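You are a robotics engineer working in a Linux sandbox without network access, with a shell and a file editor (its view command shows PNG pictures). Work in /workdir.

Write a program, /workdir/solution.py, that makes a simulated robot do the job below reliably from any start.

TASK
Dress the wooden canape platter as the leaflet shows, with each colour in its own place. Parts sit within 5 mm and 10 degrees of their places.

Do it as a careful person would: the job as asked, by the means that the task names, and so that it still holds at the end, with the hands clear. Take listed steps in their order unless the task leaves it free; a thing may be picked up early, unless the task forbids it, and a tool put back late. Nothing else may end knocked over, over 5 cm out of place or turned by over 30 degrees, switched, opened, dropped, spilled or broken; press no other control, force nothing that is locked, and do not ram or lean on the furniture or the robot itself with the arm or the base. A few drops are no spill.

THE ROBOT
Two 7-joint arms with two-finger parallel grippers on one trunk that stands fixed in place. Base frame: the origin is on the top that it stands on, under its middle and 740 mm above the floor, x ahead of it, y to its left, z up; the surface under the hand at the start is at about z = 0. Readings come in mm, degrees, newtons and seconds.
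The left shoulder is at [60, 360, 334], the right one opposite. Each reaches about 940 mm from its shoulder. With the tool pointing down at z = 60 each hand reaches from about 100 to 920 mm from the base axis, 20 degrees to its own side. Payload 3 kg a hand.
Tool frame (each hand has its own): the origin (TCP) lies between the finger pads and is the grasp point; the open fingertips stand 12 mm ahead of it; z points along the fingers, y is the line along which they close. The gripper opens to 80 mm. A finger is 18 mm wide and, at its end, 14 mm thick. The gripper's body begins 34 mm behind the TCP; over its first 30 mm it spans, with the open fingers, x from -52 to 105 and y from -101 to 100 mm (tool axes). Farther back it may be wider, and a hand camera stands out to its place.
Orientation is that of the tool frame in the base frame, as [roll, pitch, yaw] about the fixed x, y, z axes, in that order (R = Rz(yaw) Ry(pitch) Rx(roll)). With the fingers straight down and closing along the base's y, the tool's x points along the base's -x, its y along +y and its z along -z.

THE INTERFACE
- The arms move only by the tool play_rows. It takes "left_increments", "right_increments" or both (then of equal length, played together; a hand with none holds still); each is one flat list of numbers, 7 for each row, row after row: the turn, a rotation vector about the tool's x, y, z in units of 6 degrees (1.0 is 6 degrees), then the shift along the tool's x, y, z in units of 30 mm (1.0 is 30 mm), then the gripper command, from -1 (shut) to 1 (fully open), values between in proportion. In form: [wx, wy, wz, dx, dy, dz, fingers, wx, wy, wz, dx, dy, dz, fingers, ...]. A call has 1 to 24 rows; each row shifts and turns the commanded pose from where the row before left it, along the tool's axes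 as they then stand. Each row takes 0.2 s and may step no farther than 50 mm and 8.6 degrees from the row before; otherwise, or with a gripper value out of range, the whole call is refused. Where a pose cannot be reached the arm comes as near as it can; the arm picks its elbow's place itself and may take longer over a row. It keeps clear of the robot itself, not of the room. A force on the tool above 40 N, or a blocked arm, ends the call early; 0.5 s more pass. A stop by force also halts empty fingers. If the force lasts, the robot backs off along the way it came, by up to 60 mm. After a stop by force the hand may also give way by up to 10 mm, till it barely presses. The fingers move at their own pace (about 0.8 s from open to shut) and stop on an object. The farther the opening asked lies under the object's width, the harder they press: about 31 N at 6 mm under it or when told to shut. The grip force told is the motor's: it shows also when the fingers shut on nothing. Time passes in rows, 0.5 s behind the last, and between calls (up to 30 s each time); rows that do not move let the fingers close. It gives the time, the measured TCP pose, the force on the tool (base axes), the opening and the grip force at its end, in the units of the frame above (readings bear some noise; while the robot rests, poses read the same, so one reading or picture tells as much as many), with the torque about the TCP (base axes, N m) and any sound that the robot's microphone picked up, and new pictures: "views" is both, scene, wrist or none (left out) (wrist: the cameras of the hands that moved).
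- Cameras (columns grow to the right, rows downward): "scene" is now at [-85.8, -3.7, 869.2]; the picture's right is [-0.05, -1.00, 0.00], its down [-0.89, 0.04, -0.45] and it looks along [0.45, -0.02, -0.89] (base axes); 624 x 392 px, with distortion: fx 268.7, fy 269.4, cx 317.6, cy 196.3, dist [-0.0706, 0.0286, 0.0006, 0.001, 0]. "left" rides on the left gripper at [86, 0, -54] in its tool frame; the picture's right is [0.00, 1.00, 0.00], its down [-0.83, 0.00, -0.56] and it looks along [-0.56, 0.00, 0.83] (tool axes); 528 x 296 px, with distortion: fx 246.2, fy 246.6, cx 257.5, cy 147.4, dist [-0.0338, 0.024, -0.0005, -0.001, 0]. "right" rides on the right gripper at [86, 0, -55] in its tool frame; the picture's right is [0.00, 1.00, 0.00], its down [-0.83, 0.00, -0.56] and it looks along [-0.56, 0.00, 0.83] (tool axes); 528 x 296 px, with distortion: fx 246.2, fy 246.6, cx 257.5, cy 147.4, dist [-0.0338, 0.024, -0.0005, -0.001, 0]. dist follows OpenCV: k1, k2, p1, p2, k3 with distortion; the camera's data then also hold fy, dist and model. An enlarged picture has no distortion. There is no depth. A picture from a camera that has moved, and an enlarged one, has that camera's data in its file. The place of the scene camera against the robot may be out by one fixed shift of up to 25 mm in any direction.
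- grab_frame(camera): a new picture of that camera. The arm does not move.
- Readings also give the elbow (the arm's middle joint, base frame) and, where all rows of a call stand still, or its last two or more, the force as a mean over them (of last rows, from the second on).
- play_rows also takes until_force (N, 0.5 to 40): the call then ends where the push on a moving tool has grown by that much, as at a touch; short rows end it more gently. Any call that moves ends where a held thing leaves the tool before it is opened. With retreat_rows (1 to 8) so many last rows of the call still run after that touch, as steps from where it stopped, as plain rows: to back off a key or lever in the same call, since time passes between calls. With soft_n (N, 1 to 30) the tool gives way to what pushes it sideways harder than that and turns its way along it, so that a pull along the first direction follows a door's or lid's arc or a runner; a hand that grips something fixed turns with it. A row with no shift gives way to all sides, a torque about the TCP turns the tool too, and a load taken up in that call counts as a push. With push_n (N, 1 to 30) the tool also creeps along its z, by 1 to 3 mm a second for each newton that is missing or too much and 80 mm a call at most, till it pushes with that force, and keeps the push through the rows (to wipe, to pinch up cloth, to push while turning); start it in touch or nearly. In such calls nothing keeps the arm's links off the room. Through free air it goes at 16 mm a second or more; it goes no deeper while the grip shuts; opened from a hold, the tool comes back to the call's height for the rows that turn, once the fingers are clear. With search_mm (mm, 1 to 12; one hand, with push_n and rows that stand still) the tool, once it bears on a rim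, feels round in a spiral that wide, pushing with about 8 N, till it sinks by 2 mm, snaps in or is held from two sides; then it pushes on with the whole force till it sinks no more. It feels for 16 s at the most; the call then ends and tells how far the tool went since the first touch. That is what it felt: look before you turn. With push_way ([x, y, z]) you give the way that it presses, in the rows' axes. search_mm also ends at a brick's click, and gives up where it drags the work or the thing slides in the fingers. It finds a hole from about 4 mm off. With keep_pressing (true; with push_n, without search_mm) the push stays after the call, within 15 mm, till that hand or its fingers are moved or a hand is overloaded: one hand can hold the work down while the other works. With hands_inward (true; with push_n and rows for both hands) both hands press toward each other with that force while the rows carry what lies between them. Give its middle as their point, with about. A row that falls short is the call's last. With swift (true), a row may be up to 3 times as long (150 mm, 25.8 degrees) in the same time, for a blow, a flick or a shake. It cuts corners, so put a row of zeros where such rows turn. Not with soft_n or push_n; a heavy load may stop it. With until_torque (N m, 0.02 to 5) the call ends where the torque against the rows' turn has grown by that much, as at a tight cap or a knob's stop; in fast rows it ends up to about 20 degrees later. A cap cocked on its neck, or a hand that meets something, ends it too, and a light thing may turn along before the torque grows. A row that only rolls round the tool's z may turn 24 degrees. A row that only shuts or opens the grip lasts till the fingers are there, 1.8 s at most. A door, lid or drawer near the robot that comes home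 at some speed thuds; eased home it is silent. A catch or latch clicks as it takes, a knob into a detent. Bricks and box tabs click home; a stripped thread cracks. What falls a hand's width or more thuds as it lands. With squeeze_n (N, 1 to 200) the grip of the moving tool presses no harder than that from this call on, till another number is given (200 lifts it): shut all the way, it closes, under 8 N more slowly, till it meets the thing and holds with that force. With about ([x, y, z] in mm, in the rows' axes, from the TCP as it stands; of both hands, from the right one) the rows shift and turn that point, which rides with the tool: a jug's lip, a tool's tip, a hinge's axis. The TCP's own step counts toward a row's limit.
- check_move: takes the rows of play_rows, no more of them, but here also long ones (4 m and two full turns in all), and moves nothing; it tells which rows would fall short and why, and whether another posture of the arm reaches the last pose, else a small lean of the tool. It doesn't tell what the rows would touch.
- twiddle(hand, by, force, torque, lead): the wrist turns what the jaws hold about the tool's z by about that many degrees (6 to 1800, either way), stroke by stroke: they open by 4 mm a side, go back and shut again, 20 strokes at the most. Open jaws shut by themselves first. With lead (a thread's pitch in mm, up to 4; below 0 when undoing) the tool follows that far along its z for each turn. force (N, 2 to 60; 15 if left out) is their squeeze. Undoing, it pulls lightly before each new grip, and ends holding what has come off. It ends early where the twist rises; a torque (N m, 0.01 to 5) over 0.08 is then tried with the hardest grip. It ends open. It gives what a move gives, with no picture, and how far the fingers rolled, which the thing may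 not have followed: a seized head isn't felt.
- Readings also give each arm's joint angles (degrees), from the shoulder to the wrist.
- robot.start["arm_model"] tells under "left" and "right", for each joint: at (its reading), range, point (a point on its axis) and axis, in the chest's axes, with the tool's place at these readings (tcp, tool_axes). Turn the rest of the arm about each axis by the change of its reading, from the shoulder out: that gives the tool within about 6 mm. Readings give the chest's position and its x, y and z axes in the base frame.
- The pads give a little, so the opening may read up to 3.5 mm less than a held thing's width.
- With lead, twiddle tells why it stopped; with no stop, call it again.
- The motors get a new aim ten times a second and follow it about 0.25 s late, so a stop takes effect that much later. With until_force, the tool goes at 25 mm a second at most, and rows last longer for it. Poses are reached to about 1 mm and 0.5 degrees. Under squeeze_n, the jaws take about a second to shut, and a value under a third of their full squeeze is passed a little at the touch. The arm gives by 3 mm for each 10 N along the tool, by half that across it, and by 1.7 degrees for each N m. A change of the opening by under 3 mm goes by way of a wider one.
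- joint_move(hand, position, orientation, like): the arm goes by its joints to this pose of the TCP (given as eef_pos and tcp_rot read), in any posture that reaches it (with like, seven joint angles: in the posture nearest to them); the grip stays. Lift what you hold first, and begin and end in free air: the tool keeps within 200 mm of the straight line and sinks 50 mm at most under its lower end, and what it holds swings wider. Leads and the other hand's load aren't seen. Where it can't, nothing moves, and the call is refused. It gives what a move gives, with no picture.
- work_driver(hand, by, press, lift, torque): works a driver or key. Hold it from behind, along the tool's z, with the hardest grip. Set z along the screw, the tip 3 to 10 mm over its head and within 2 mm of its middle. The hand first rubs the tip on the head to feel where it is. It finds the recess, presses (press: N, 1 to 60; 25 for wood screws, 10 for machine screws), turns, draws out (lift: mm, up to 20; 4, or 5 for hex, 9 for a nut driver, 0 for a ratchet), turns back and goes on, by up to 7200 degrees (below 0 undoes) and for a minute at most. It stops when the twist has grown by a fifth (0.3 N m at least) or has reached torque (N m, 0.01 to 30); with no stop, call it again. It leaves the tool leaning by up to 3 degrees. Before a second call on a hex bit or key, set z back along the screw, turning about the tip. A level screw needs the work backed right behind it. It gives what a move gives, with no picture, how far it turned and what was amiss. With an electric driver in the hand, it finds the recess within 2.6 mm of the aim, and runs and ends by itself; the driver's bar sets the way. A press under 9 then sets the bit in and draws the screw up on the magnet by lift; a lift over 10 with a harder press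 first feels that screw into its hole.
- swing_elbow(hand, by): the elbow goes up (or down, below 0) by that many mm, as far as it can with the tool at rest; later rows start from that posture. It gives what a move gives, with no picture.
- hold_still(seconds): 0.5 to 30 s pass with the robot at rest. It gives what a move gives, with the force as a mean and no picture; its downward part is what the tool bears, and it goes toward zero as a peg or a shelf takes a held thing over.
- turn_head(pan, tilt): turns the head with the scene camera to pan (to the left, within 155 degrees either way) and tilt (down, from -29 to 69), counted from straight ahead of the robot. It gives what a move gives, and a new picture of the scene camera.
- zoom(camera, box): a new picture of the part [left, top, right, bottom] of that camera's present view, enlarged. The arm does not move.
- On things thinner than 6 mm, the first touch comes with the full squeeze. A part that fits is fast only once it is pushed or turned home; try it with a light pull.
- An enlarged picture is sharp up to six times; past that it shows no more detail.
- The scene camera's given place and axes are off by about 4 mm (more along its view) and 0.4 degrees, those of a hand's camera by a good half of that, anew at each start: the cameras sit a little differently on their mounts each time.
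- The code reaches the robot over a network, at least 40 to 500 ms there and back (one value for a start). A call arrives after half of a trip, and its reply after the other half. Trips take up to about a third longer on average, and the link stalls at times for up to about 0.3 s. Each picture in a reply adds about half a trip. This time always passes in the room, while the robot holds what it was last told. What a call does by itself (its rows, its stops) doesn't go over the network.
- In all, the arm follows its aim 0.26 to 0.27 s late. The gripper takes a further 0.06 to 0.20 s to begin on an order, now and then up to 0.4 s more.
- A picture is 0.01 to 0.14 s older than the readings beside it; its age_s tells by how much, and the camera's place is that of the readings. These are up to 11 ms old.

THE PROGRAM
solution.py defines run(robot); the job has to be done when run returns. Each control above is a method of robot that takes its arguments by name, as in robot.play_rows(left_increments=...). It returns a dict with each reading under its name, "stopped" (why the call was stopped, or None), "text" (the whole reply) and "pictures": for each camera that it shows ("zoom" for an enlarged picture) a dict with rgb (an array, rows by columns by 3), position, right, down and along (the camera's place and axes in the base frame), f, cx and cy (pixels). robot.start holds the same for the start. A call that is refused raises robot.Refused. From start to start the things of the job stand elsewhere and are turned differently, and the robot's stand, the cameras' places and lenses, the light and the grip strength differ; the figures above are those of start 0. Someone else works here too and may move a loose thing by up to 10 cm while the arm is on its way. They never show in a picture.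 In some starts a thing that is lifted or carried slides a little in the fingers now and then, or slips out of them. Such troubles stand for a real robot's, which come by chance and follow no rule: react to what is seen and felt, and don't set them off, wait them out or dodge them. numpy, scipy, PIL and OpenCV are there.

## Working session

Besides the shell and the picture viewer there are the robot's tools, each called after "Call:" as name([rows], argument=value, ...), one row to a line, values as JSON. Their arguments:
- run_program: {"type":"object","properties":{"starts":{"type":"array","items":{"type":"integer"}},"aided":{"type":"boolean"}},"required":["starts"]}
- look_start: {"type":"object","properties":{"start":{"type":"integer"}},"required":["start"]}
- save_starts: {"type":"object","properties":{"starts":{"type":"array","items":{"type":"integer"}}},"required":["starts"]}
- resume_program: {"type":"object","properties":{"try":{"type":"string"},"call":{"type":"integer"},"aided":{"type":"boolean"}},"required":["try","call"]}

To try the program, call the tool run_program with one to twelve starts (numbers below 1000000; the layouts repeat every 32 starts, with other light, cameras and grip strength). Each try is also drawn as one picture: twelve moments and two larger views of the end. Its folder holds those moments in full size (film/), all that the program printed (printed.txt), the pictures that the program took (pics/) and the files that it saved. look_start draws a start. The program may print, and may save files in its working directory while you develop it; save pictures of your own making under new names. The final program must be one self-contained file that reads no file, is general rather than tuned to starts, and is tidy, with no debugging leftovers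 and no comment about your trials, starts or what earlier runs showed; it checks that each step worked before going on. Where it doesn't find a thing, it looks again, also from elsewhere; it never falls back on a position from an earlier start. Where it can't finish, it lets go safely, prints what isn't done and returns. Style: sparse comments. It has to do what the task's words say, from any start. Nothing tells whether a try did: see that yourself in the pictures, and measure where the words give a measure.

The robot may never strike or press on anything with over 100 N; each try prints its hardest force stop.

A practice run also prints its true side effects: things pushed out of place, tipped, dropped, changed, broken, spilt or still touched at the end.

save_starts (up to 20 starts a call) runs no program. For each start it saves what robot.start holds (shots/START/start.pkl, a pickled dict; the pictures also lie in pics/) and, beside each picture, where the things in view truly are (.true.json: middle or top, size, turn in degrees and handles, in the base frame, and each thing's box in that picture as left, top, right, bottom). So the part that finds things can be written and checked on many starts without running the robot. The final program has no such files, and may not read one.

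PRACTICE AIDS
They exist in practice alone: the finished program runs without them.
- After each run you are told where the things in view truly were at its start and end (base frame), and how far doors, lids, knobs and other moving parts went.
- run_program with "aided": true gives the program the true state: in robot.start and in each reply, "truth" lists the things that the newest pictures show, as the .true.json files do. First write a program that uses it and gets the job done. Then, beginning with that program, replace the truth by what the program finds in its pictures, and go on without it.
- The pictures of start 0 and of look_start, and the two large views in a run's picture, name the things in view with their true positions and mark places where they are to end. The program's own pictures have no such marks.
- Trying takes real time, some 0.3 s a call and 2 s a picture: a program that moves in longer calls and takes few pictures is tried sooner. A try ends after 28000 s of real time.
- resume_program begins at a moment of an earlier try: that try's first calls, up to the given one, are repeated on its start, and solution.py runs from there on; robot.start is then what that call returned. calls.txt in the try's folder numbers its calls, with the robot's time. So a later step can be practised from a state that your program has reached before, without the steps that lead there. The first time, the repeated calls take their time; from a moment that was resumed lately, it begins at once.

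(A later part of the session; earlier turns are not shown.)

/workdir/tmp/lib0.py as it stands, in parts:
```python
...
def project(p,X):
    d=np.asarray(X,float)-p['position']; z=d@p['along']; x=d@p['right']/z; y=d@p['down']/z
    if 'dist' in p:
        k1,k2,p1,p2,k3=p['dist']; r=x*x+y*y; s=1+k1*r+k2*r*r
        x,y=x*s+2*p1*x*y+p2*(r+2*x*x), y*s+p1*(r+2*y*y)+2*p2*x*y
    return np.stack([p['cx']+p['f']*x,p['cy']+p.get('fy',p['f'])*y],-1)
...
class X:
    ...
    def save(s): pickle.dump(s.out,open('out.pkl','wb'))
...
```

Call:
run_program(starts=[0,1,2,3,4,6,7,14], aided=true)

```text
start 0: the program ran to its end; ended at 8 s after 12 calls; force stops 0; side effects: none; picture: runs/009_start0/film.png
truly, at the start (base frame, mm): canape platter middle [390.0, 0.0, 24.0], turned -90.0 degrees; tart shell middle [372.0, 266.0, 12.0], turned 42.0 degrees; beetroot cup middle [129.0, -42.0, 11.0], turned 10.0 degrees; mozzarella pearl middle [103.0, -222.0, 11.0], turned -133.0 degrees; salmon cone middle [368.0, 410.0, 11.0], turned 97.0 degrees; tart shell middle [269.0, 2.0, 8.0], turned -27.0 degrees; cucumber cup middle [266.0, -79.0, 11.0], turned -154.0 degrees; cherry tomato middle [219.0, -397.0, 11.0], turned -155.0 degrees; avocado cone middle [454.0, 354.0, 11.0], turned 75.0 degrees; tart shell middle [619.0, 315.0, 8.0], turned -90.0 degrees; beetroot cup middle [472.0, -261.0, 15.0], turned 165.0 degrees; mozzarella pearl middle [182.0, -188.0, 11.0], turned 2.0 degrees; avocado cone middle [208.0, 103.0, 11.0], turned -89.0 degrees; tart shell middle [509.0, 138.0, 8.0], turned -20.0 degrees; cucumber cup middle [500.0, -71.0, 11.0], turned -124.0 degrees; cherry tomato middle [215.0, -299.0, 11.0], turned 99.0 degrees
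truly, at the end (base frame, mm): canape platter middle [390.0, 0.0, 24.0], turned -90.0 degrees; tart shell middle [372.0, 266.0, 12.0], turned 42.0 degrees; beetroot cup middle [129.0, -42.0, 11.0], turned 10.0 degrees; mozzarella pearl middle [103.0, -222.0, 11.0], turned -133.0 degrees; salmon cone middle [368.0, 410.0, 11.0], turned 97.0 degrees; tart shell middle [269.0, 2.0, 8.0], turned -27.0 degrees; cucumber cup middle [266.0, -79.0, 11.0], turned -154.0 degrees; cherry tomato middle [219.0, -397.0, 11.0], turned -155.0 degrees; avocado cone middle [454.0, 354.0, 11.0], turned 75.0 degrees; tart shell middle [619.0, 315.0, 8.0], turned -90.0 degrees; beetroot cup middle [472.0, -261.0, 15.0], turned 165.0 degrees; mozzarella pearl middle [182.0, -188.0, 11.0], turned 2.0 degrees; avocado cone middle [208.0, 103.0, 11.0], turned -89.0 degrees; tart shell middle [509.0, 138.0, 8.0], turned -20.0 degrees; cucumber cup middle [500.0, -71.0, 11.0], turned -124.0 degrees; cherry tomato middle [215.0, -299.0, 11.0], turned 99.0 degrees
[-1.2, -34.4, 0.7, 109.0, 0.3, 120.2, -0.7] [-1.0, -34.4, 0.6, 109.1, 0.2, 120.2, -0.6]

start 1: the program ran to its end; ended at 8 s after 12 calls; force stops 0; side effects: none; picture: runs/009_start1/film.png
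truly, at the start (base frame, mm): canape platter middle [390.0, 0.0, 24.0], turned -90.0 degrees; tart shell middle [255.0, 93.0, 8.0], turned 141.0 degrees; beetroot cup middle [221.0, -60.0, 11.0], turned 83.0 degrees; mozzarella pearl middle [118.0, -205.0, 11.0], turned 178.0 degrees; salmon cone middle [528.0, 75.0, 11.0], turned -168.0 degrees; tart shell middle [349.0, 304.0, 12.0], turned -56.0 degrees; cucumber cup middle [373.0, -385.0, 11.0], turned -6.0 degrees; cherry tomato middle [287.0, -115.0, 11.0], turned 42.0 degrees; avocado cone middle [526.0, 370.0, 11.0], turned -24.0 degrees; tart shell middle [98.0, 198.0, 8.0], turned 86.0 degrees; beetroot cup middle [192.0, -182.0, 11.0], turned -173.0 degrees; mozzarella pearl middle [488.0, -372.0, 11.0], turned -154.0 degrees; avocado cone middle [511.0, -27.0, 11.0], turned -27.0 degrees; tart shell middle [335.0, 393.0, 8.0], turned 34.0 degrees; cucumber cup middle [376.0, -232.0, 15.0], turned -173.0 degrees; cherry tomato middle [658.0, -226.0, 11.0], turned 72.0 degrees
truly, at the end (base frame, mm): canape platter middle [390.0, 0.0, 24.0], turned -90.0 degrees; tart shell middle [255.0, 93.0, 8.0], turned 141.0 degrees; beetroot cup middle [221.0, -60.0, 11.0], turned 83.0 degrees; mozzarella pearl middle [118.0, -205.0, 11.0], turned 178.0 degrees; salmon cone middle [528.0, 75.0, 11.0], turned -168.0 degrees; tart shell middle [349.0, 304.0, 12.0], turned -56.0 degrees; cucumber cup middle [373.0, -385.0, 11.0], turned -6.0 degrees; cherry tomato middle [287.0, -115.0, 11.0], turned 42.0 degrees; avocado cone middle [526.0, 370.0, 11.0], turned -24.0 degrees; tart shell middle [98.0, 198.0, 8.0], turned 86.0 degrees; beetroot cup middle [192.0, -182.0, 11.0], turned -173.0 degrees; mozzarella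 pearl middle [488.0, -372.0, 11.0], turned -154.0 degrees; avocado cone middle [511.0, -27.0, 11.0], turned -27.0 degrees; tart shell middle [335.0, 393.0, 8.0], turned 34.0 degrees; cucumber cup middle [376.0, -232.0, 15.0], turned -173.0 degrees; cherry tomato middle [658.0, -226.0, 11.0], turned 72.0 degrees
[-1.2, -34.1, 0.7, 108.8, 0.3, 120.5, -0.6] [-1.3, -34.4, 0.8, 109.0, 0.3, 120.2, -0.8]

start 2: the program ran to its end; ended at 10 s after 12 calls; force stops 0; side effects: none; picture: runs/009_start2/film.png
truly, at the start (base frame, mm): canape platter middle [390.0, -100.0, 24.0], turned -90.0 degrees; tart shell middle [326.0, 145.0, 12.0], turned -34.0 degrees; beetroot cup middle [580.0, -372.0, 11.0], turned 58.0 degrees; mozzarella pearl middle [175.0, -177.0, 11.0], turned 156.0 degrees; salmon cone middle [505.0, 47.0, 11.0], turned 90.0 degrees; tart shell middle [166.0, -70.0, 8.0], turned 113.0 degrees; cucumber cup middle [492.0, -508.0, 11.0], turned -53.0 degrees; cherry tomato middle [509.0, -103.0, 11.0], turned -2.0 degrees; avocado cone middle [365.0, 318.0, 11.0], turned -23.0 degrees; tart shell middle [614.0, 182.0, 8.0], turned 171.0 degrees; beetroot cup middle [258.0, -106.0, 11.0], turned -17.0 degrees; mozzarella pearl middle [300.0, -495.0, 11.0], turned 33.0 degrees; avocado cone middle [505.0, -45.0, 11.0], turned 95.0 degrees; tart shell middle [511.0, 267.0, 8.0], turned 93.0 degrees; cucumber cup middle [529.0, -183.0, 11.0], turned -131.0 degrees; cherry tomato middle [545.0, -234.0, 11.0], turned -95.0 degrees
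truly, at the end (base frame, mm): canape platter middle [390.0, -100.0, 24.0], turned -90.0 degrees; tart shell middle [326.0, 145.0, 12.0], turned -34.0 degrees; beetroot cup middle [580.0, -372.0, 11.0], turned 58.0 degrees; mozzarella pearl middle [175.0, -177.0, 11.0], turned 156.0 degrees; salmon cone middle [505.0, 47.0, 11.0], turned 90.0 degrees; tart shell middle [166.0, -70.0, 8.0], turned 113.0 degrees; cucumber cup middle [492.0, -508.0, 11.0], turned -53.0 degrees; cherry tomato middle [509.0, -103.0, 11.0], turned -2.0 degrees; avocado cone middle [365.0, 318.0, 11.0], turned -23.0 degrees; tart shell middle [614.0, 182.0, 8.0], turned 171.0 degrees; beetroot cup middle [258.0, -106.0, 11.0], turned -17.0 degrees; mozzarella pearl middle [300.0, -495.0, 11.0], turned 33.0 degrees; avocado cone middle [505.0, -45.0, 11.0], turned 95.0 degrees; tart shell middle [511.0, 267.0, 8.0], turned 93.0 degrees; cucumber cup middle [529.0, -183.0, 11.0], turned -131.0 degrees; cherry tomato middle [545.0, -234.0, 11.0], turned -95.0 degrees
[-1.0, -34.3, 0.7, 108.9, 0.0, 120.4, -0.7] [-1.2, -34.5, 0.8, 109.2, 0.1, 120.1, -0.5]

start 3: the program ran to its end; ended at 12 s after 12 calls; force stops 0; side effects: none; picture: runs/009_start3/film.png
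truly, at the start (base frame, mm): canape platter middle [390.0, 50.0, 24.0], turned -90.0 degrees; tart shell middle [414.0, 452.0, 8.0], turned -90.0 degrees; beetroot cup middle [165.0, 11.0, 11.0], turned 123.0 degrees; mozzarella pearl middle [212.0, -67.0, 11.0], turned 106.0 degrees; salmon cone middle [612.0, 326.0, 11.0], turned 10.0 degrees; tart shell middle [121.0, 118.0, 8.0], turned 1.0 degrees; cucumber cup middle [454.0, -364.0, 11.0], turned 100.0 degrees; cherry tomato middle [222.0, -337.0, 11.0], turned 7.0 degrees; avocado cone middle [277.0, 158.0, 11.0], turned -116.0 degrees; tart shell middle [357.0, 363.0, 12.0], turned 124.0 degrees; beetroot cup middle [285.0, 58.0, 11.0], turned 103.0 degrees; mozzarella pearl middle [385.0, -363.0, 11.0], turned -76.0 degrees; avocado cone middle [507.0, 414.0, 11.0], turned 56.0 degrees; tart shell middle [212.0, 81.0, 8.0], turned 79.0 degrees; cucumber cup middle [280.0, -90.0, 11.0], turned 23.0 degrees; cherry tomato middle [228.0, 20.0, 11.0], turned 36.0 degrees
truly, at the end (base frame, mm): canape platter middle [390.0, 50.0, 24.0], turned -90.0 degrees; tart shell middle [414.0, 452.0, 8.0], turned -90.0 degrees; beetroot cup middle [165.0, 11.0, 11.0], turned 123.0 degrees; mozzarella pearl middle [212.0, -67.0, 11.0], turned 106.0 degrees; salmon cone middle [612.0, 326.0, 11.0], turned 10.0 degrees; tart shell middle [121.0, 118.0, 8.0], turned 1.0 degrees; cucumber cup middle [454.0, -364.0, 11.0], turned 100.0 degrees; cherry tomato middle [222.0, -337.0, 11.0], turned 7.0 degrees; avocado cone middle [277.0, 158.0, 11.0], turned -116.0 degrees; tart shell middle [357.0, 363.0, 12.0], turned 124.0 degrees; beetroot cup middle [285.0, 58.0, 11.0], turned 103.0 degrees; mozzarella pearl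 middle [385.0, -363.0, 11.0], turned -76.0 degrees; avocado cone middle [507.0, 414.0, 11.0], turned 56.0 degrees; tart shell middle [212.0, 81.0, 8.0], turned 79.0 degrees; cucumber cup middle [280.0, -90.0, 11.0], turned 23.0 degrees; cherry tomato middle [228.0, 20.0, 11.0], turned 36.0 degrees
[-0.6, -34.4, 0.4, 109.1, 0.2, 120.2, -0.3] [-1.0, -34.5, 0.6, 109.2, 0.2, 120.1, -0.7]

start 4: the program ran to its end; ended at 9 s after 12 calls; force stops 0; side effects: none; picture: runs/009_start4/film.png
truly, at the start (base frame, mm): canape platter middle [348.0, 28.0, 24.0], turned -176.0 degrees; tart shell middle [343.0, 393.0, 8.0], turned 69.0 degrees; beetroot cup middle [376.0, -353.0, 11.0], turned -41.0 degrees; mozzarella pearl middle [217.0, -196.0, 11.0], turned -5.0 degrees; salmon cone middle [144.0, 84.0, 11.0], turned -40.0 degrees; tart shell middle [185.0, 261.0, 8.0], turned 84.0 degrees; cucumber cup middle [378.0, -263.0, 15.0], turned -106.0 degrees; cherry tomato middle [133.0, -77.0, 11.0], turned -149.0 degrees; avocado cone middle [613.0, 363.0, 11.0], turned -77.0 degrees; tart shell middle [264.0, 435.0, 8.0], turned -166.0 degrees; beetroot cup middle [452.0, -271.0, 15.0], turned -10.0 degrees; mozzarella pearl middle [436.0, -93.0, 11.0], turned -39.0 degrees; avocado cone middle [453.0, 358.0, 11.0], turned -61.0 degrees; tart shell middle [351.0, 268.0, 12.0], turned -45.0 degrees; cucumber cup middle [246.0, -115.0, 11.0], turned 23.0 degrees; cherry tomato middle [410.0, -435.0, 11.0], turned 147.0 degrees
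truly, at the end (base frame, mm): canape platter middle [348.0, 28.0, 24.0], turned -176.0 degrees; tart shell middle [343.0, 393.0, 8.0], turned 69.0 degrees; beetroot cup middle [376.0, -353.0, 11.0], turned -41.0 degrees; mozzarella pearl middle [217.0, -196.0, 11.0], turned -5.0 degrees; salmon cone middle [144.0, 84.0, 11.0], turned -40.0 degrees; tart shell middle [185.0, 261.0, 8.0], turned 84.0 degrees; cucumber cup middle [378.0, -263.0, 15.0], turned -106.0 degrees; cherry tomato middle [133.0, -77.0, 11.0], turned -149.0 degrees; avocado cone middle [613.0, 363.0, 11.0], turned -77.0 degrees; tart shell middle [264.0, 435.0, 8.0], turned -166.0 degrees; beetroot cup middle [452.0, -271.0, 15.0], turned -10.0 degrees; mozzarella pearl middle [436.0, -93.0, 11.0], turned -39.0 degrees; avocado cone middle [453.0, 358.0, 11.0], turned -61.0 degrees; tart shell middle [351.0, 268.0, 12.0], turned -45.0 degrees; cucumber cup middle [246.0, -115.0, 11.0], turned 23.0 degrees; cherry tomato middle [410.0, -435.0, 11.0], turned 147.0 degrees
[-1.0, -34.3, 0.5, 109.0, 0.3, 120.4, -0.7] [-0.9, -34.5, 0.5, 109.1, 0.2, 120.0, -0.6]

start 6: the program ran to its end; ended at 13 s after 12 calls; force stops 0; side effects: none; picture: runs/009_start6/film.png
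truly, at the start (base frame, mm): canape platter middle [354.0, -350.0, 24.0], turned -92.0 degrees; tart shell middle [321.0, -97.0, 12.0], turned 68.0 degrees; beetroot cup middle [464.0, -357.0, 11.0], turned 20.0 degrees; salmon cone middle [665.0, -56.0, 11.0], turned -127.0 degrees; tart shell middle [227.0, -72.0, 12.0], turned 86.0 degrees; cherry tomato middle [479.0, -420.0, 11.0], turned 176.0 degrees; avocado cone middle [176.0, 101.0, 11.0], turned 23.0 degrees; tart shell middle [373.0, 42.0, 8.0], turned 4.0 degrees; beetroot cup middle [464.0, -280.0, 11.0], turned 174.0 degrees; mozzarella pearl middle [630.0, -599.0, 11.0], turned -106.0 degrees; avocado cone middle [493.0, 23.0, 11.0], turned 15.0 degrees; tart shell middle [184.0, -231.0, 8.0], turned -158.0 degrees; cucumber cup middle [309.0, -751.0, 11.0], turned 93.0 degrees; cherry tomato middle [513.0, -635.0, 11.0], turned 56.0 degrees; salmon cone middle [21.0, -166.0, 11.0], turned 12.0 degrees; cone stand middle [445.0, -100.0, 15.0], turned -90.0 degrees
truly, at the end (base frame, mm): canape platter middle [354.0, -350.0, 24.0], turned -92.0 degrees; tart shell middle [321.0, -97.0, 12.0], turned 68.0 degrees; beetroot cup middle [464.0, -357.0, 11.0], turned 20.0 degrees; mozzarella pearl middle [196.0, -743.0, 11.0], turned -96.0 degrees; salmon cone middle [665.0, -56.0, 11.0], turned -127.0 degrees; tart shell middle [227.0, -72.0, 12.0], turned 86.0 degrees; cherry tomato middle [479.0, -420.0, 11.0], turned 176.0 degrees; avocado cone middle [176.0, 101.0, 11.0], turned 23.0 degrees; tart shell middle [373.0, 42.0, 8.0], turned 4.0 degrees; beetroot cup middle [464.0, -280.0, 11.0], turned 174.0 degrees; mozzarella pearl middle [630.0, -599.0, 11.0], turned -106.0 degrees; avocado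 cone middle [493.0, 23.0, 11.0], turned 15.0 degrees; tart shell middle [184.0, -231.0, 8.0], turned -158.0 degrees; cucumber cup middle [309.0, -751.0, 11.0], turned 93.0 degrees; cherry tomato middle [513.0, -635.0, 11.0], turned 56.0 degrees; salmon cone middle [21.0, -166.0, 11.0], turned 12.0 degrees
[-0.9, -34.3, 0.5, 108.9, 0.1, 120.3, -0.5] [-1.3, -34.1, 0.8, 108.8, 0.4, 120.4, -0.4]

start 7: the program ran to its end; ended at 15 s after 12 calls; force stops 0; side effects: none; picture: runs/009_start7/film.png
truly, at the start (base frame, mm): canape platter middle [368.0, -78.0, 24.0], turned 150.0 degrees; tart shell middle [493.0, 318.0, 8.0], turned 145.0 degrees; beetroot cup middle [450.0, -256.0, 15.0], turned -11.0 degrees; mozzarella pearl middle [382.0, -470.0, 11.0], turned -20.0 degrees; salmon cone middle [387.0, 105.0, 11.0], turned -67.0 degrees; tart shell middle [321.0, 178.0, 12.0], turned 105.0 degrees; cucumber cup middle [495.0, -439.0, 11.0], turned -119.0 degrees; avocado cone middle [590.0, 276.0, 11.0], turned -158.0 degrees; tart shell middle [235.0, 306.0, 12.0], turned -45.0 degrees; beetroot cup middle [619.0, -289.0, 11.0], turned -145.0 degrees; mozzarella pearl middle [404.0, -416.0, 11.0], turned 126.0 degrees; avocado cone middle [468.0, 113.0, 11.0], turned -52.0 degrees; tart shell middle [321.0, 292.0, 12.0], turned 145.0 degrees; cucumber cup middle [143.0, -232.0, 11.0], turned 134.0 degrees; cherry tomato middle [480.0, -340.0, 15.0], turned 90.0 degrees; salmon cone middle [463.0, 168.0, 49.0], turned 90.0 degrees
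truly, at the end (base frame, mm): canape platter middle [368.0, -78.0, 24.0], turned 150.0 degrees; tart shell middle [493.0, 318.0, 8.0], turned 145.0 degrees; beetroot cup middle [450.0, -256.0, 15.0], turned -11.0 degrees; mozzarella pearl middle [382.0, -470.0, 11.0], turned -20.0 degrees; salmon cone middle [387.0, 105.0, 11.0], turned -67.0 degrees; tart shell middle [321.0, 178.0, 12.0], turned 105.0 degrees; cucumber cup middle [495.0, -439.0, 11.0], turned -119.0 degrees; cherry tomato middle [179.0, -365.0, 11.0], turned 39.0 degrees; avocado cone middle [590.0, 276.0, 11.0], turned -158.0 degrees; tart shell middle [235.0, 306.0, 12.0], turned -45.0 degrees; beetroot cup middle [619.0, -289.0, 11.0], turned -145.0 degrees; mozzarella pearl middle [404.0, -416.0, 11.0], turned 126.0 degrees; avocado cone middle [468.0, 113.0, 11.0], turned -52.0 degrees; tart shell middle [321.0, 292.0, 12.0], turned 145.0 degrees; cucumber cup middle [143.0, -232.0, 11.0], turned 134.0 degrees; cherry tomato middle [480.0, -340.0, 15.0], turned 90.0 degrees
[-0.9, -34.3, 0.5, 108.9, 0.2, 120.4, -0.7] [-1.4, -34.3, 0.9, 109.0, 0.2, 120.3, -0.5]

start 14: the program ran to its end; ended at 11 s after 12 calls; force stops 0; side effects: none; picture: runs/009_start14/film.png
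truly, at the start (base frame, mm): canape platter middle [290.0, -600.0, 24.0], turned -90.0 degrees; tart shell middle [279.0, -294.0, 12.0], turned -88.0 degrees; beetroot cup middle [36.0, -895.0, 11.0], turned -2.0 degrees; mozzarella pearl middle [146.0, -634.0, 11.0], turned -93.0 degrees; salmon cone middle [101.0, -186.0, 11.0], turned -33.0 degrees; tart shell middle [137.0, -491.0, 8.0], turned -167.0 degrees; cucumber cup middle [394.0, -509.0, 11.0], turned 2.0 degrees; cherry tomato middle [41.0, -740.0, 11.0], turned 118.0 degrees; avocado cone middle [405.0, -453.0, 11.0], turned 85.0 degrees; tart shell middle [425.0, -236.0, 8.0], turned -149.0 degrees; beetroot cup middle [175.0, -683.0, 11.0], turned 127.0 degrees; mozzarella pearl middle [290.0, -986.0, 11.0], turned 120.0 degrees; avocado cone middle [419.0, -578.0, 11.0], turned 49.0 degrees; tart shell middle [198.0, -405.0, 12.0], turned 85.0 degrees; cucumber cup middle [430.0, -743.0, 11.0], turned -7.0 degrees; cherry tomato middle [-8.0, -677.0, 11.0], turned 65.0 degrees
truly, at the end (base frame, mm): canape platter middle [290.0, -600.0, 24.0], turned -90.0 degrees; tart shell middle [279.0, -294.0, 12.0], turned -88.0 degrees; mozzarella pearl middle [146.0, -634.0, 11.0], turned -93.0 degrees; salmon cone middle [101.0, -186.0, 11.0], turned -33.0 degrees; tart shell middle [137.0, -491.0, 8.0], turned -167.0 degrees; cucumber cup middle [394.0, -509.0, 11.0], turned 2.0 degrees; avocado cone middle [405.0, -453.0, 11.0], turned 85.0 degrees; tart shell middle [425.0, -236.0, 8.0], turned -149.0 degrees; beetroot cup middle [175.0, -683.0, 11.0], turned 127.0 degrees; mozzarella pearl middle [290.0, -986.0, 11.0], turned 120.0 degrees; avocado cone middle [419.0, -578.0, 11.0], turned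 49.0 degrees; tart shell middle [198.0, -405.0, 12.0], turned 85.0 degrees; cucumber cup middle [430.0, -743.0, 11.0], turned -7.0 degrees; salmon cone middle [6.0, -501.0, 11.0], turned 61.0 degrees
[-1.1, -34.2, 0.7, 108.8, 0.2, 120.5, -0.6] [-1.2, -34.3, 0.7, 109.0, 0.3, 120.3, -0.7]
```

```bash
cd /workdir; cat > tmp/show2.py <<'E'
import sys,pickle
from PIL import Image, ImageDraw
cols,sc,*names=sys.argv[1:]
cols=int(cols); sc=float(sc); C={}
def get(n):
    f,k=n.split(':')
    if f not in C: C[f]=pickle.load(open(f'/workdir/runs/{f}/out.pkl','rb'))
    return Image.fromarray(C[f][k]['pic']['rgb'])
ims=[get(n) for n in names]
ims=[i.resize((int(i.width*sc),int(i.height*sc)),Image.BICUBIC) for i in ims]
w=max(i.width for i in ims); h=max(i.height for i in ims)
W=Image.new('RGB',(w*cols,h*((len(ims)+cols-1)//cols)))
for k,(i,n) in enumerate(zip(ims,names)):
    ImageDraw.Draw(i).text((3,3),n,fill='cyan'); W.paste(i,(w*(k%cols),h*(k//cols)))
W.save('/workdir/tmp/g.png')
E
python3 tmp/show2.py 4 0.8 009_start14:{scene,left,right,t00} 009_start6:{scene,left,right,t11} 009_start{1,3,4,7}:leaf
```

```text
(no output)
```

View /workdir/tmp/g.png

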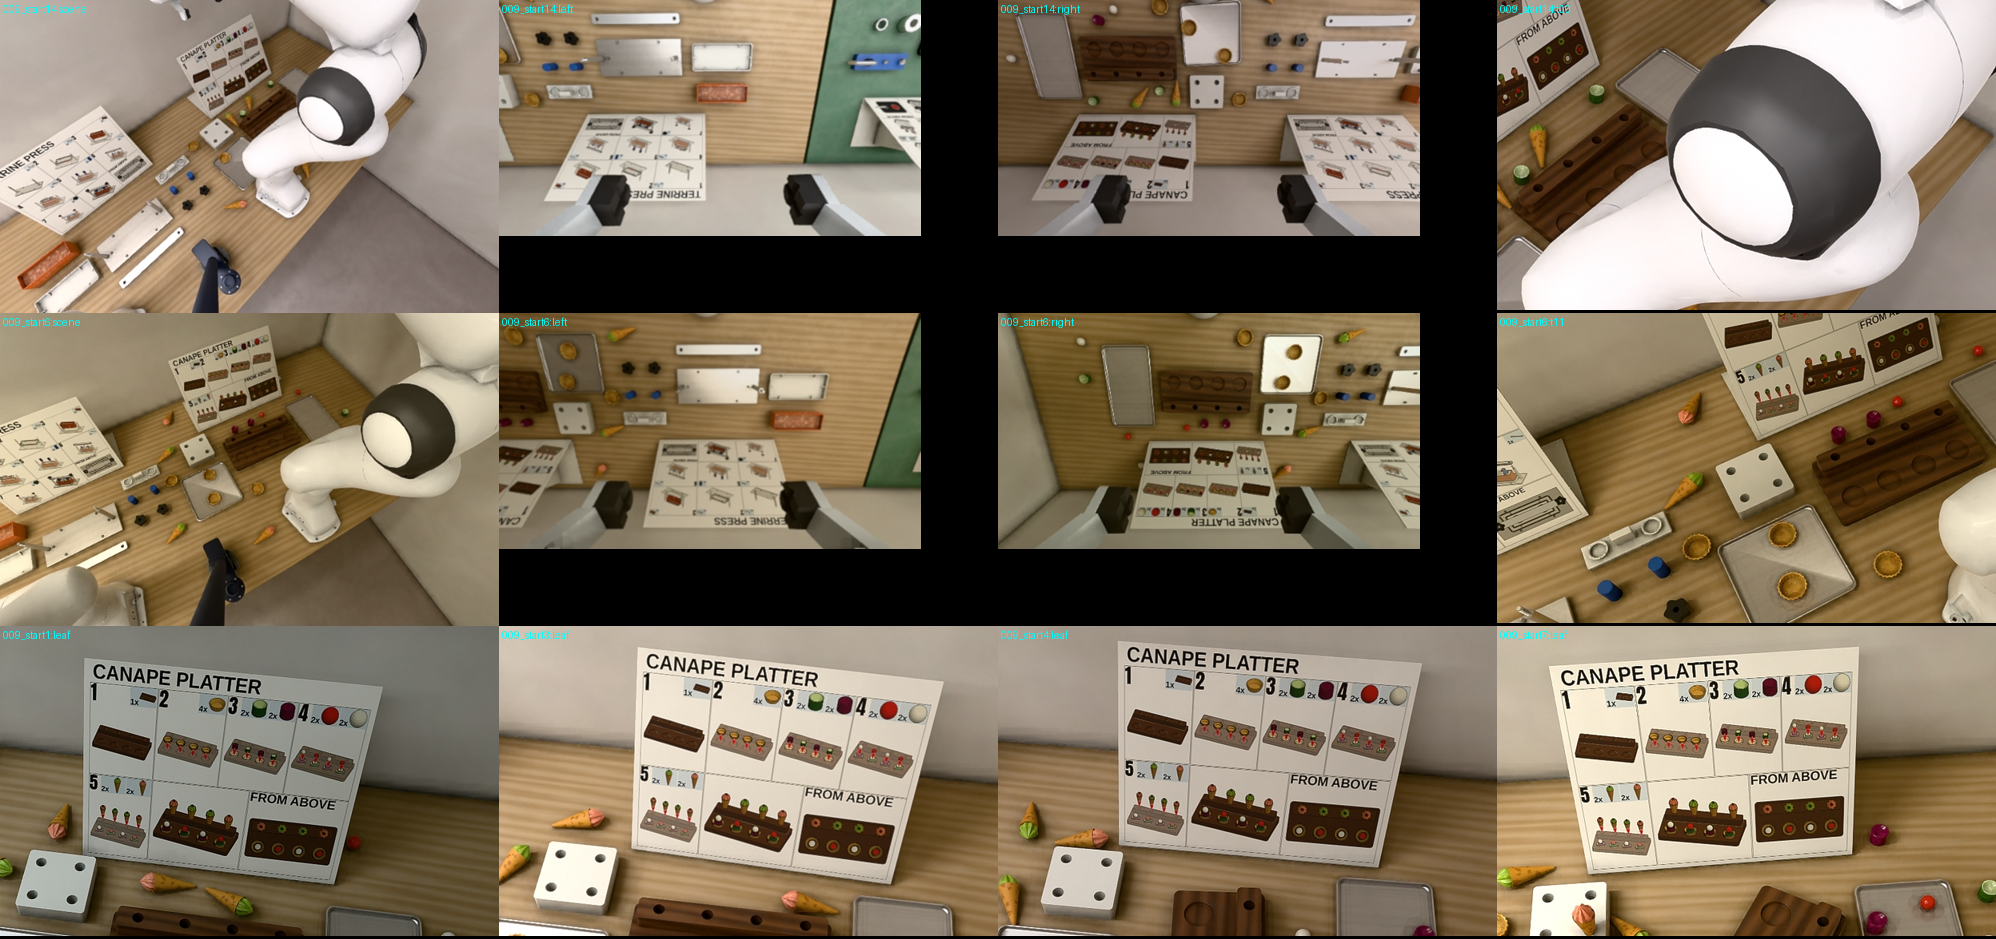

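```bash
cd /workdir/tmp; cat > t.py <<'E'
from lib0 import *
import glob, json
from PIL import ImageDraw
cols={'tart shell':(255,160,0),'beetroot cup':(160,0,160),'cucumber cup':(0,120,0),'cherry tomato':(255,0,0),'mozzarella pearl':(120,120,255),'salmon cone':(255,130,130),'avocado cone':(0,255,0),'canape platter':(90,50,0),'wafer':(0,200,200),'table':(0,0,0)}
W=Image.new('RGB',(1800,900),'white'); D=ImageDraw.Draw(W)
def feat(rgb):
    L=np.log(rgb.astype(float)+6); return np.stack([L[...,0]-L[...,1],L[...,1]-L[...,2],L.mean(-1)],-1)
for f in sorted(glob.glob('../runs/009_*/out.pkl')):
    d=pickle.load(open(f,'rb'))
    for k in ('scene','t00','t01','t10','t11','left','right'):
        p=d[k]['pic']; T=d['scene']['truth']; F=feat(cv2.GaussianBlur(p['rgb'],(0,0),.7)); H,Wd=F.shape[:2]
        c0=[t for t in T if 'platter' in t['name']][0]['centre']
        G=np.c_[np.random.uniform(100,560,4000),c0[1]+np.random.uniform(-500,500,4000),np.zeros(4000)]
        def samp(X):
            uv=project(p,X).round().astype(int); ok=(uv>=0).all(1)&(uv[:,0]<Wd)&(uv[:,1]<H); return F[uv[ok,1],uv[ok,0]]
        S=samp(G)
        if len(S)<100: continue
        S2=S[(S[:,1]>.15)&(S[:,0]>.05)&(S[:,2]>np.percentile(S[:,2],25))]; ref=np.median(S2,0)
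        if k in('scene','left','right','t11'): print(f[12:-8],k,ref.round(2),np.percentile(S[S[:,1]<.2],50,axis=0).round(2),end=' | ' if k!='right' else '\n')
        if k not in('left','right'): continue
        def plot(S,c):
            for s in S-ref:
                D.point([(300+s[0]*350,550-s[1]*300)],fill=c); D.point([(1200+s[2]*300+200,550-s[1]*300)],fill=c)
        plot(S[:600],(0,0,0))
        for t in d[k]['truth']:
            if 'box' not in t or t['name'] not in cols: continue
            c=np.array(t['centre'],float); n=np.random.randn(60,3)*2.5
            if 'cone' in t['name']:
                b=t['box']; P=F[b[1]:b[3],b[0]:b[2]].reshape(-1,3); plot(P[np.abs(P-ref)[:,:2].max(1)>.15],cols[t['name']])
            elif 'platter' in t['name']: plot(samp(c+n*10),cols[t['name']])
            else: plot(samp(c+n*(2.5 if 'tart' in t['name'] else 1)),cols[t['name']])
for v in np.arange(-1,2.1,.5):
    D.line([(300+v*350,0),(300+v*350,900)],fill=(220,220,220)); D.line([(0,550-v*300),(1800,550-v*300)],fill=(220,220,220))
for v in np.arange(-1,1.1,.5): D.line([(1400+v*300,0),(1400+v*300,900)],fill=(220,220,220))
W.save('g.png')
E
python3 t.py
```

```text
start0 scene [0.27 0.43 4.67] [0.11 0.12 5.22] | start0 t11 [0.29 0.48 4.59] [0.1  0.12 5.35] | start0 left [0.23 0.39 4.75] [0.1  0.14 4.89] | start0 right [0.26 0.39 4.71] [0.11 0.13 5.12]
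start1 scene [0.15 0.34 4.48] [-0.01  0.04  4.93] | start1 t11 [0.14 0.33 4.54] [-0.03  0.03  5.22] | start1 left [0.17 0.35 4.77] [0.03 0.08 4.91] | start1 right [0.14 0.31 4.66] [0.01 0.06 4.98]
start14 scene [0.22 0.35 4.63] [0.04 0.01 5.02] | start14 t11 [0.22 0.34 4.75] [0.05 0.05 5.28] | start14 left [0.19 0.33 4.77] [0.05 0.08 4.97] | start14 right [0.23 0.33 4.49] [0.09 0.07 4.83]
start2 scene [0.25 0.44 4.66] [0.09 0.14 5.26] | start2 t11 [0.26 0.5  4.62] [0.09 0.16 5.27] | start2 left [0.24 0.45 4.76] [0.08 0.15 5.09] | start2 right [0.25 0.43 4.73] [0.04 0.09 5.41]
start3 scene [0.2  0.32 4.86] [0.06 0.07 5.12] | start3 t11 [0.19 0.3  4.99] [0.02 0.06 5.53] | start3 left [0.16 0.29 4.77] [0.04 0.07 5.  ] | start3 right [0.17 0.3  4.7 ] [0.05 0.09 4.97]
start4 scene [0.22 0.34 4.67] [0.06 0.06 4.99] | start4 t11 [0.2  0.31 4.76] [0.05 0.05 5.3 ] | start4 left [0.2  0.34 4.8 ] [0.08 0.11 4.89] | start4 right [0.2  0.31 4.7 ] [0.06 0.07 5.01]
start6 scene [0.23 0.53 4.59] [0.05 0.13 5.32] | start6 t11 [0.25 0.59 4.56] [0.06 0.17 5.2 ] | start6 left [0.24 0.55 4.4 ] [0.07 0.17 4.9 ] | start6 right [0.2  0.52 4.54] [0.03 0.15 5.14]
start7 scene [0.2  0.36 4.89] [0.04 0.09 5.41] | start7 t11 [0.21 0.38 4.94] [0.   0.06 5.54] | start7 left [0.18 0.36 4.86] [0.06 0.1  5.01] | start7 right [0.21 0.35 4.64] [0.09 0.12 4.88]
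```

View /workdir/tmp/g.png

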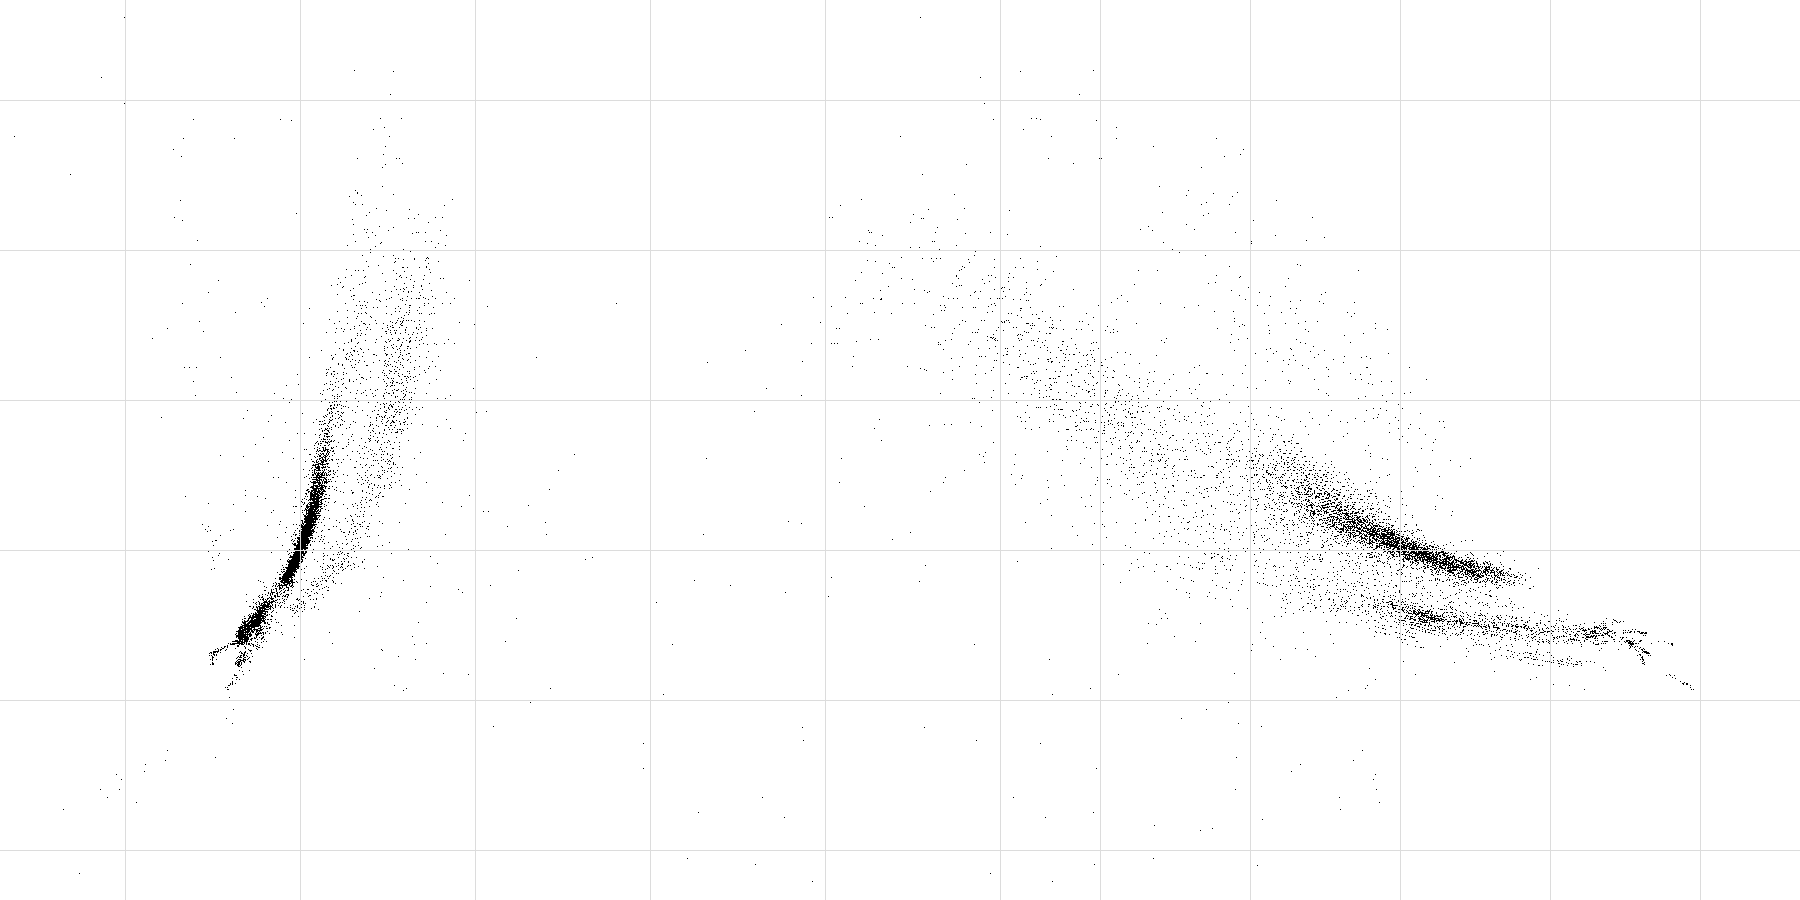

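```bash
cd /workdir/tmp; cat > t.py <<'E'
from lib0 import *
import glob, json
from PIL import ImageDraw
cols={'tart shell':(255,160,0),'beetroot cup':(160,0,160),'cucumber cup':(0,120,0),'cherry tomato':(255,0,0),'mozzarella pearl':(120,120,255),'salmon cone':(255,100,180),'avocado cone':(0,255,0),'canape platter':(120,70,0),'wafer':(0,200,200),'table':(0,0,0)}
W=Image.new('RGB',(1800,900),'white'); D=ImageDraw.Draw(W)
def feat(rgb):
    L=rgb.astype(float); return np.stack([L[...,0]-L[...,1],L[...,1]-L[...,2],L.mean(-1)],-1)
for f in sorted(glob.glob('../runs/009_*/out.pkl')):
    d=pickle.load(open(f,'rb'))
    T=d['scene']['truth']; c0=[t for t in T if 'platter' in t['name']][0]['centre']
    for k in ('left','right'):
        p=d[k]['pic'];  F=feat(cv2.GaussianBlur(p['rgb'],(0,0),.5)); H,Wd=F.shape[:2]
        G=np.c_[np.random.uniform(100,560,4000),c0[1]+np.random.uniform(-500,500,4000),np.zeros(4000)]
        def samp(X):
            uv=project(p,X).round().astype(int); ok=(uv>=0).all(1)&(uv[:,0]<Wd)&(uv[:,1]<205); return F[uv[ok,1],uv[ok,0]]
        S=samp(G)
        if len(S)<100: continue
        S2=S[(S[:,1]>20)&(S[:,0]>5)&(S[:,2]>np.percentile(S[:,2],25))]; ref=np.median(S2,0); print(ref.round(),end='')
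        def plot(S,c):
            for s in S-ref*[1,1,0]:
                D.point([(300+s[0]*5,450-s[1]*5)],fill=c); D.point([(1000+s[2]*3,450-s[1]*5)],fill=c)
        plot(S[:600],(0,0,0))
        for t in T:
            if t['name'] not in cols: continue
            c=np.array(t['centre'],float); n=np.random.randn(40,3)*[2,2,0]
            if 'cone' in t['name']:
                if t['tilt']!=80: continue
                pts=[c+n+[26*np.cos(a),26*np.sin(a),8] for a in np.radians(t['yaw']+np.array([0,90,180,270]))]
                S=[samp(x) for x in pts]
                if min(map(len,S))==0: continue
                S.sort(key=lambda s:-abs(s.mean(0)[0]-ref[0]-(0 if 'salmon' in t['name'] else 10)))
                plot(S[0],cols[t['name']]); plot(samp(c+n+[0,0,8]),cols['wafer'])
            elif 'platter' in t['name']: plot(samp(c+n*15),cols[t['name']])
            else: plot(samp(c+[0,0,6]+n*(4 if 'tart' in t['name'] else 1.5)),cols[t['name']])
for v in range(-100,140,20):
    D.line([(300+v*5,0),(300+v*5,900)],fill=(220,220,220)); D.line([(0,450-v*5),(1800,450-v*5)],fill=(220,220,220))
for v in range(0,256,50): D.line([(1000+v*3,0),(1000+v*3,900)],fill=(200,200,200))
W.save('g.png')
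E
python3 t.py
```

```text
[ 32.  41. 113.][ 35.  40. 111.][ 24.  37. 115.][ 18.  31. 103.][ 26.  35. 116.][25. 27. 86.][ 33.  45. 115.][ 35.  45. 112.][ 23.  32. 116.][ 22.  32. 108.][ 29.  37. 119.][ 26.  32. 106.][25. 40. 80.][24. 44. 91.][ 28.  42. 127.][ 27.  35. 102.]
```

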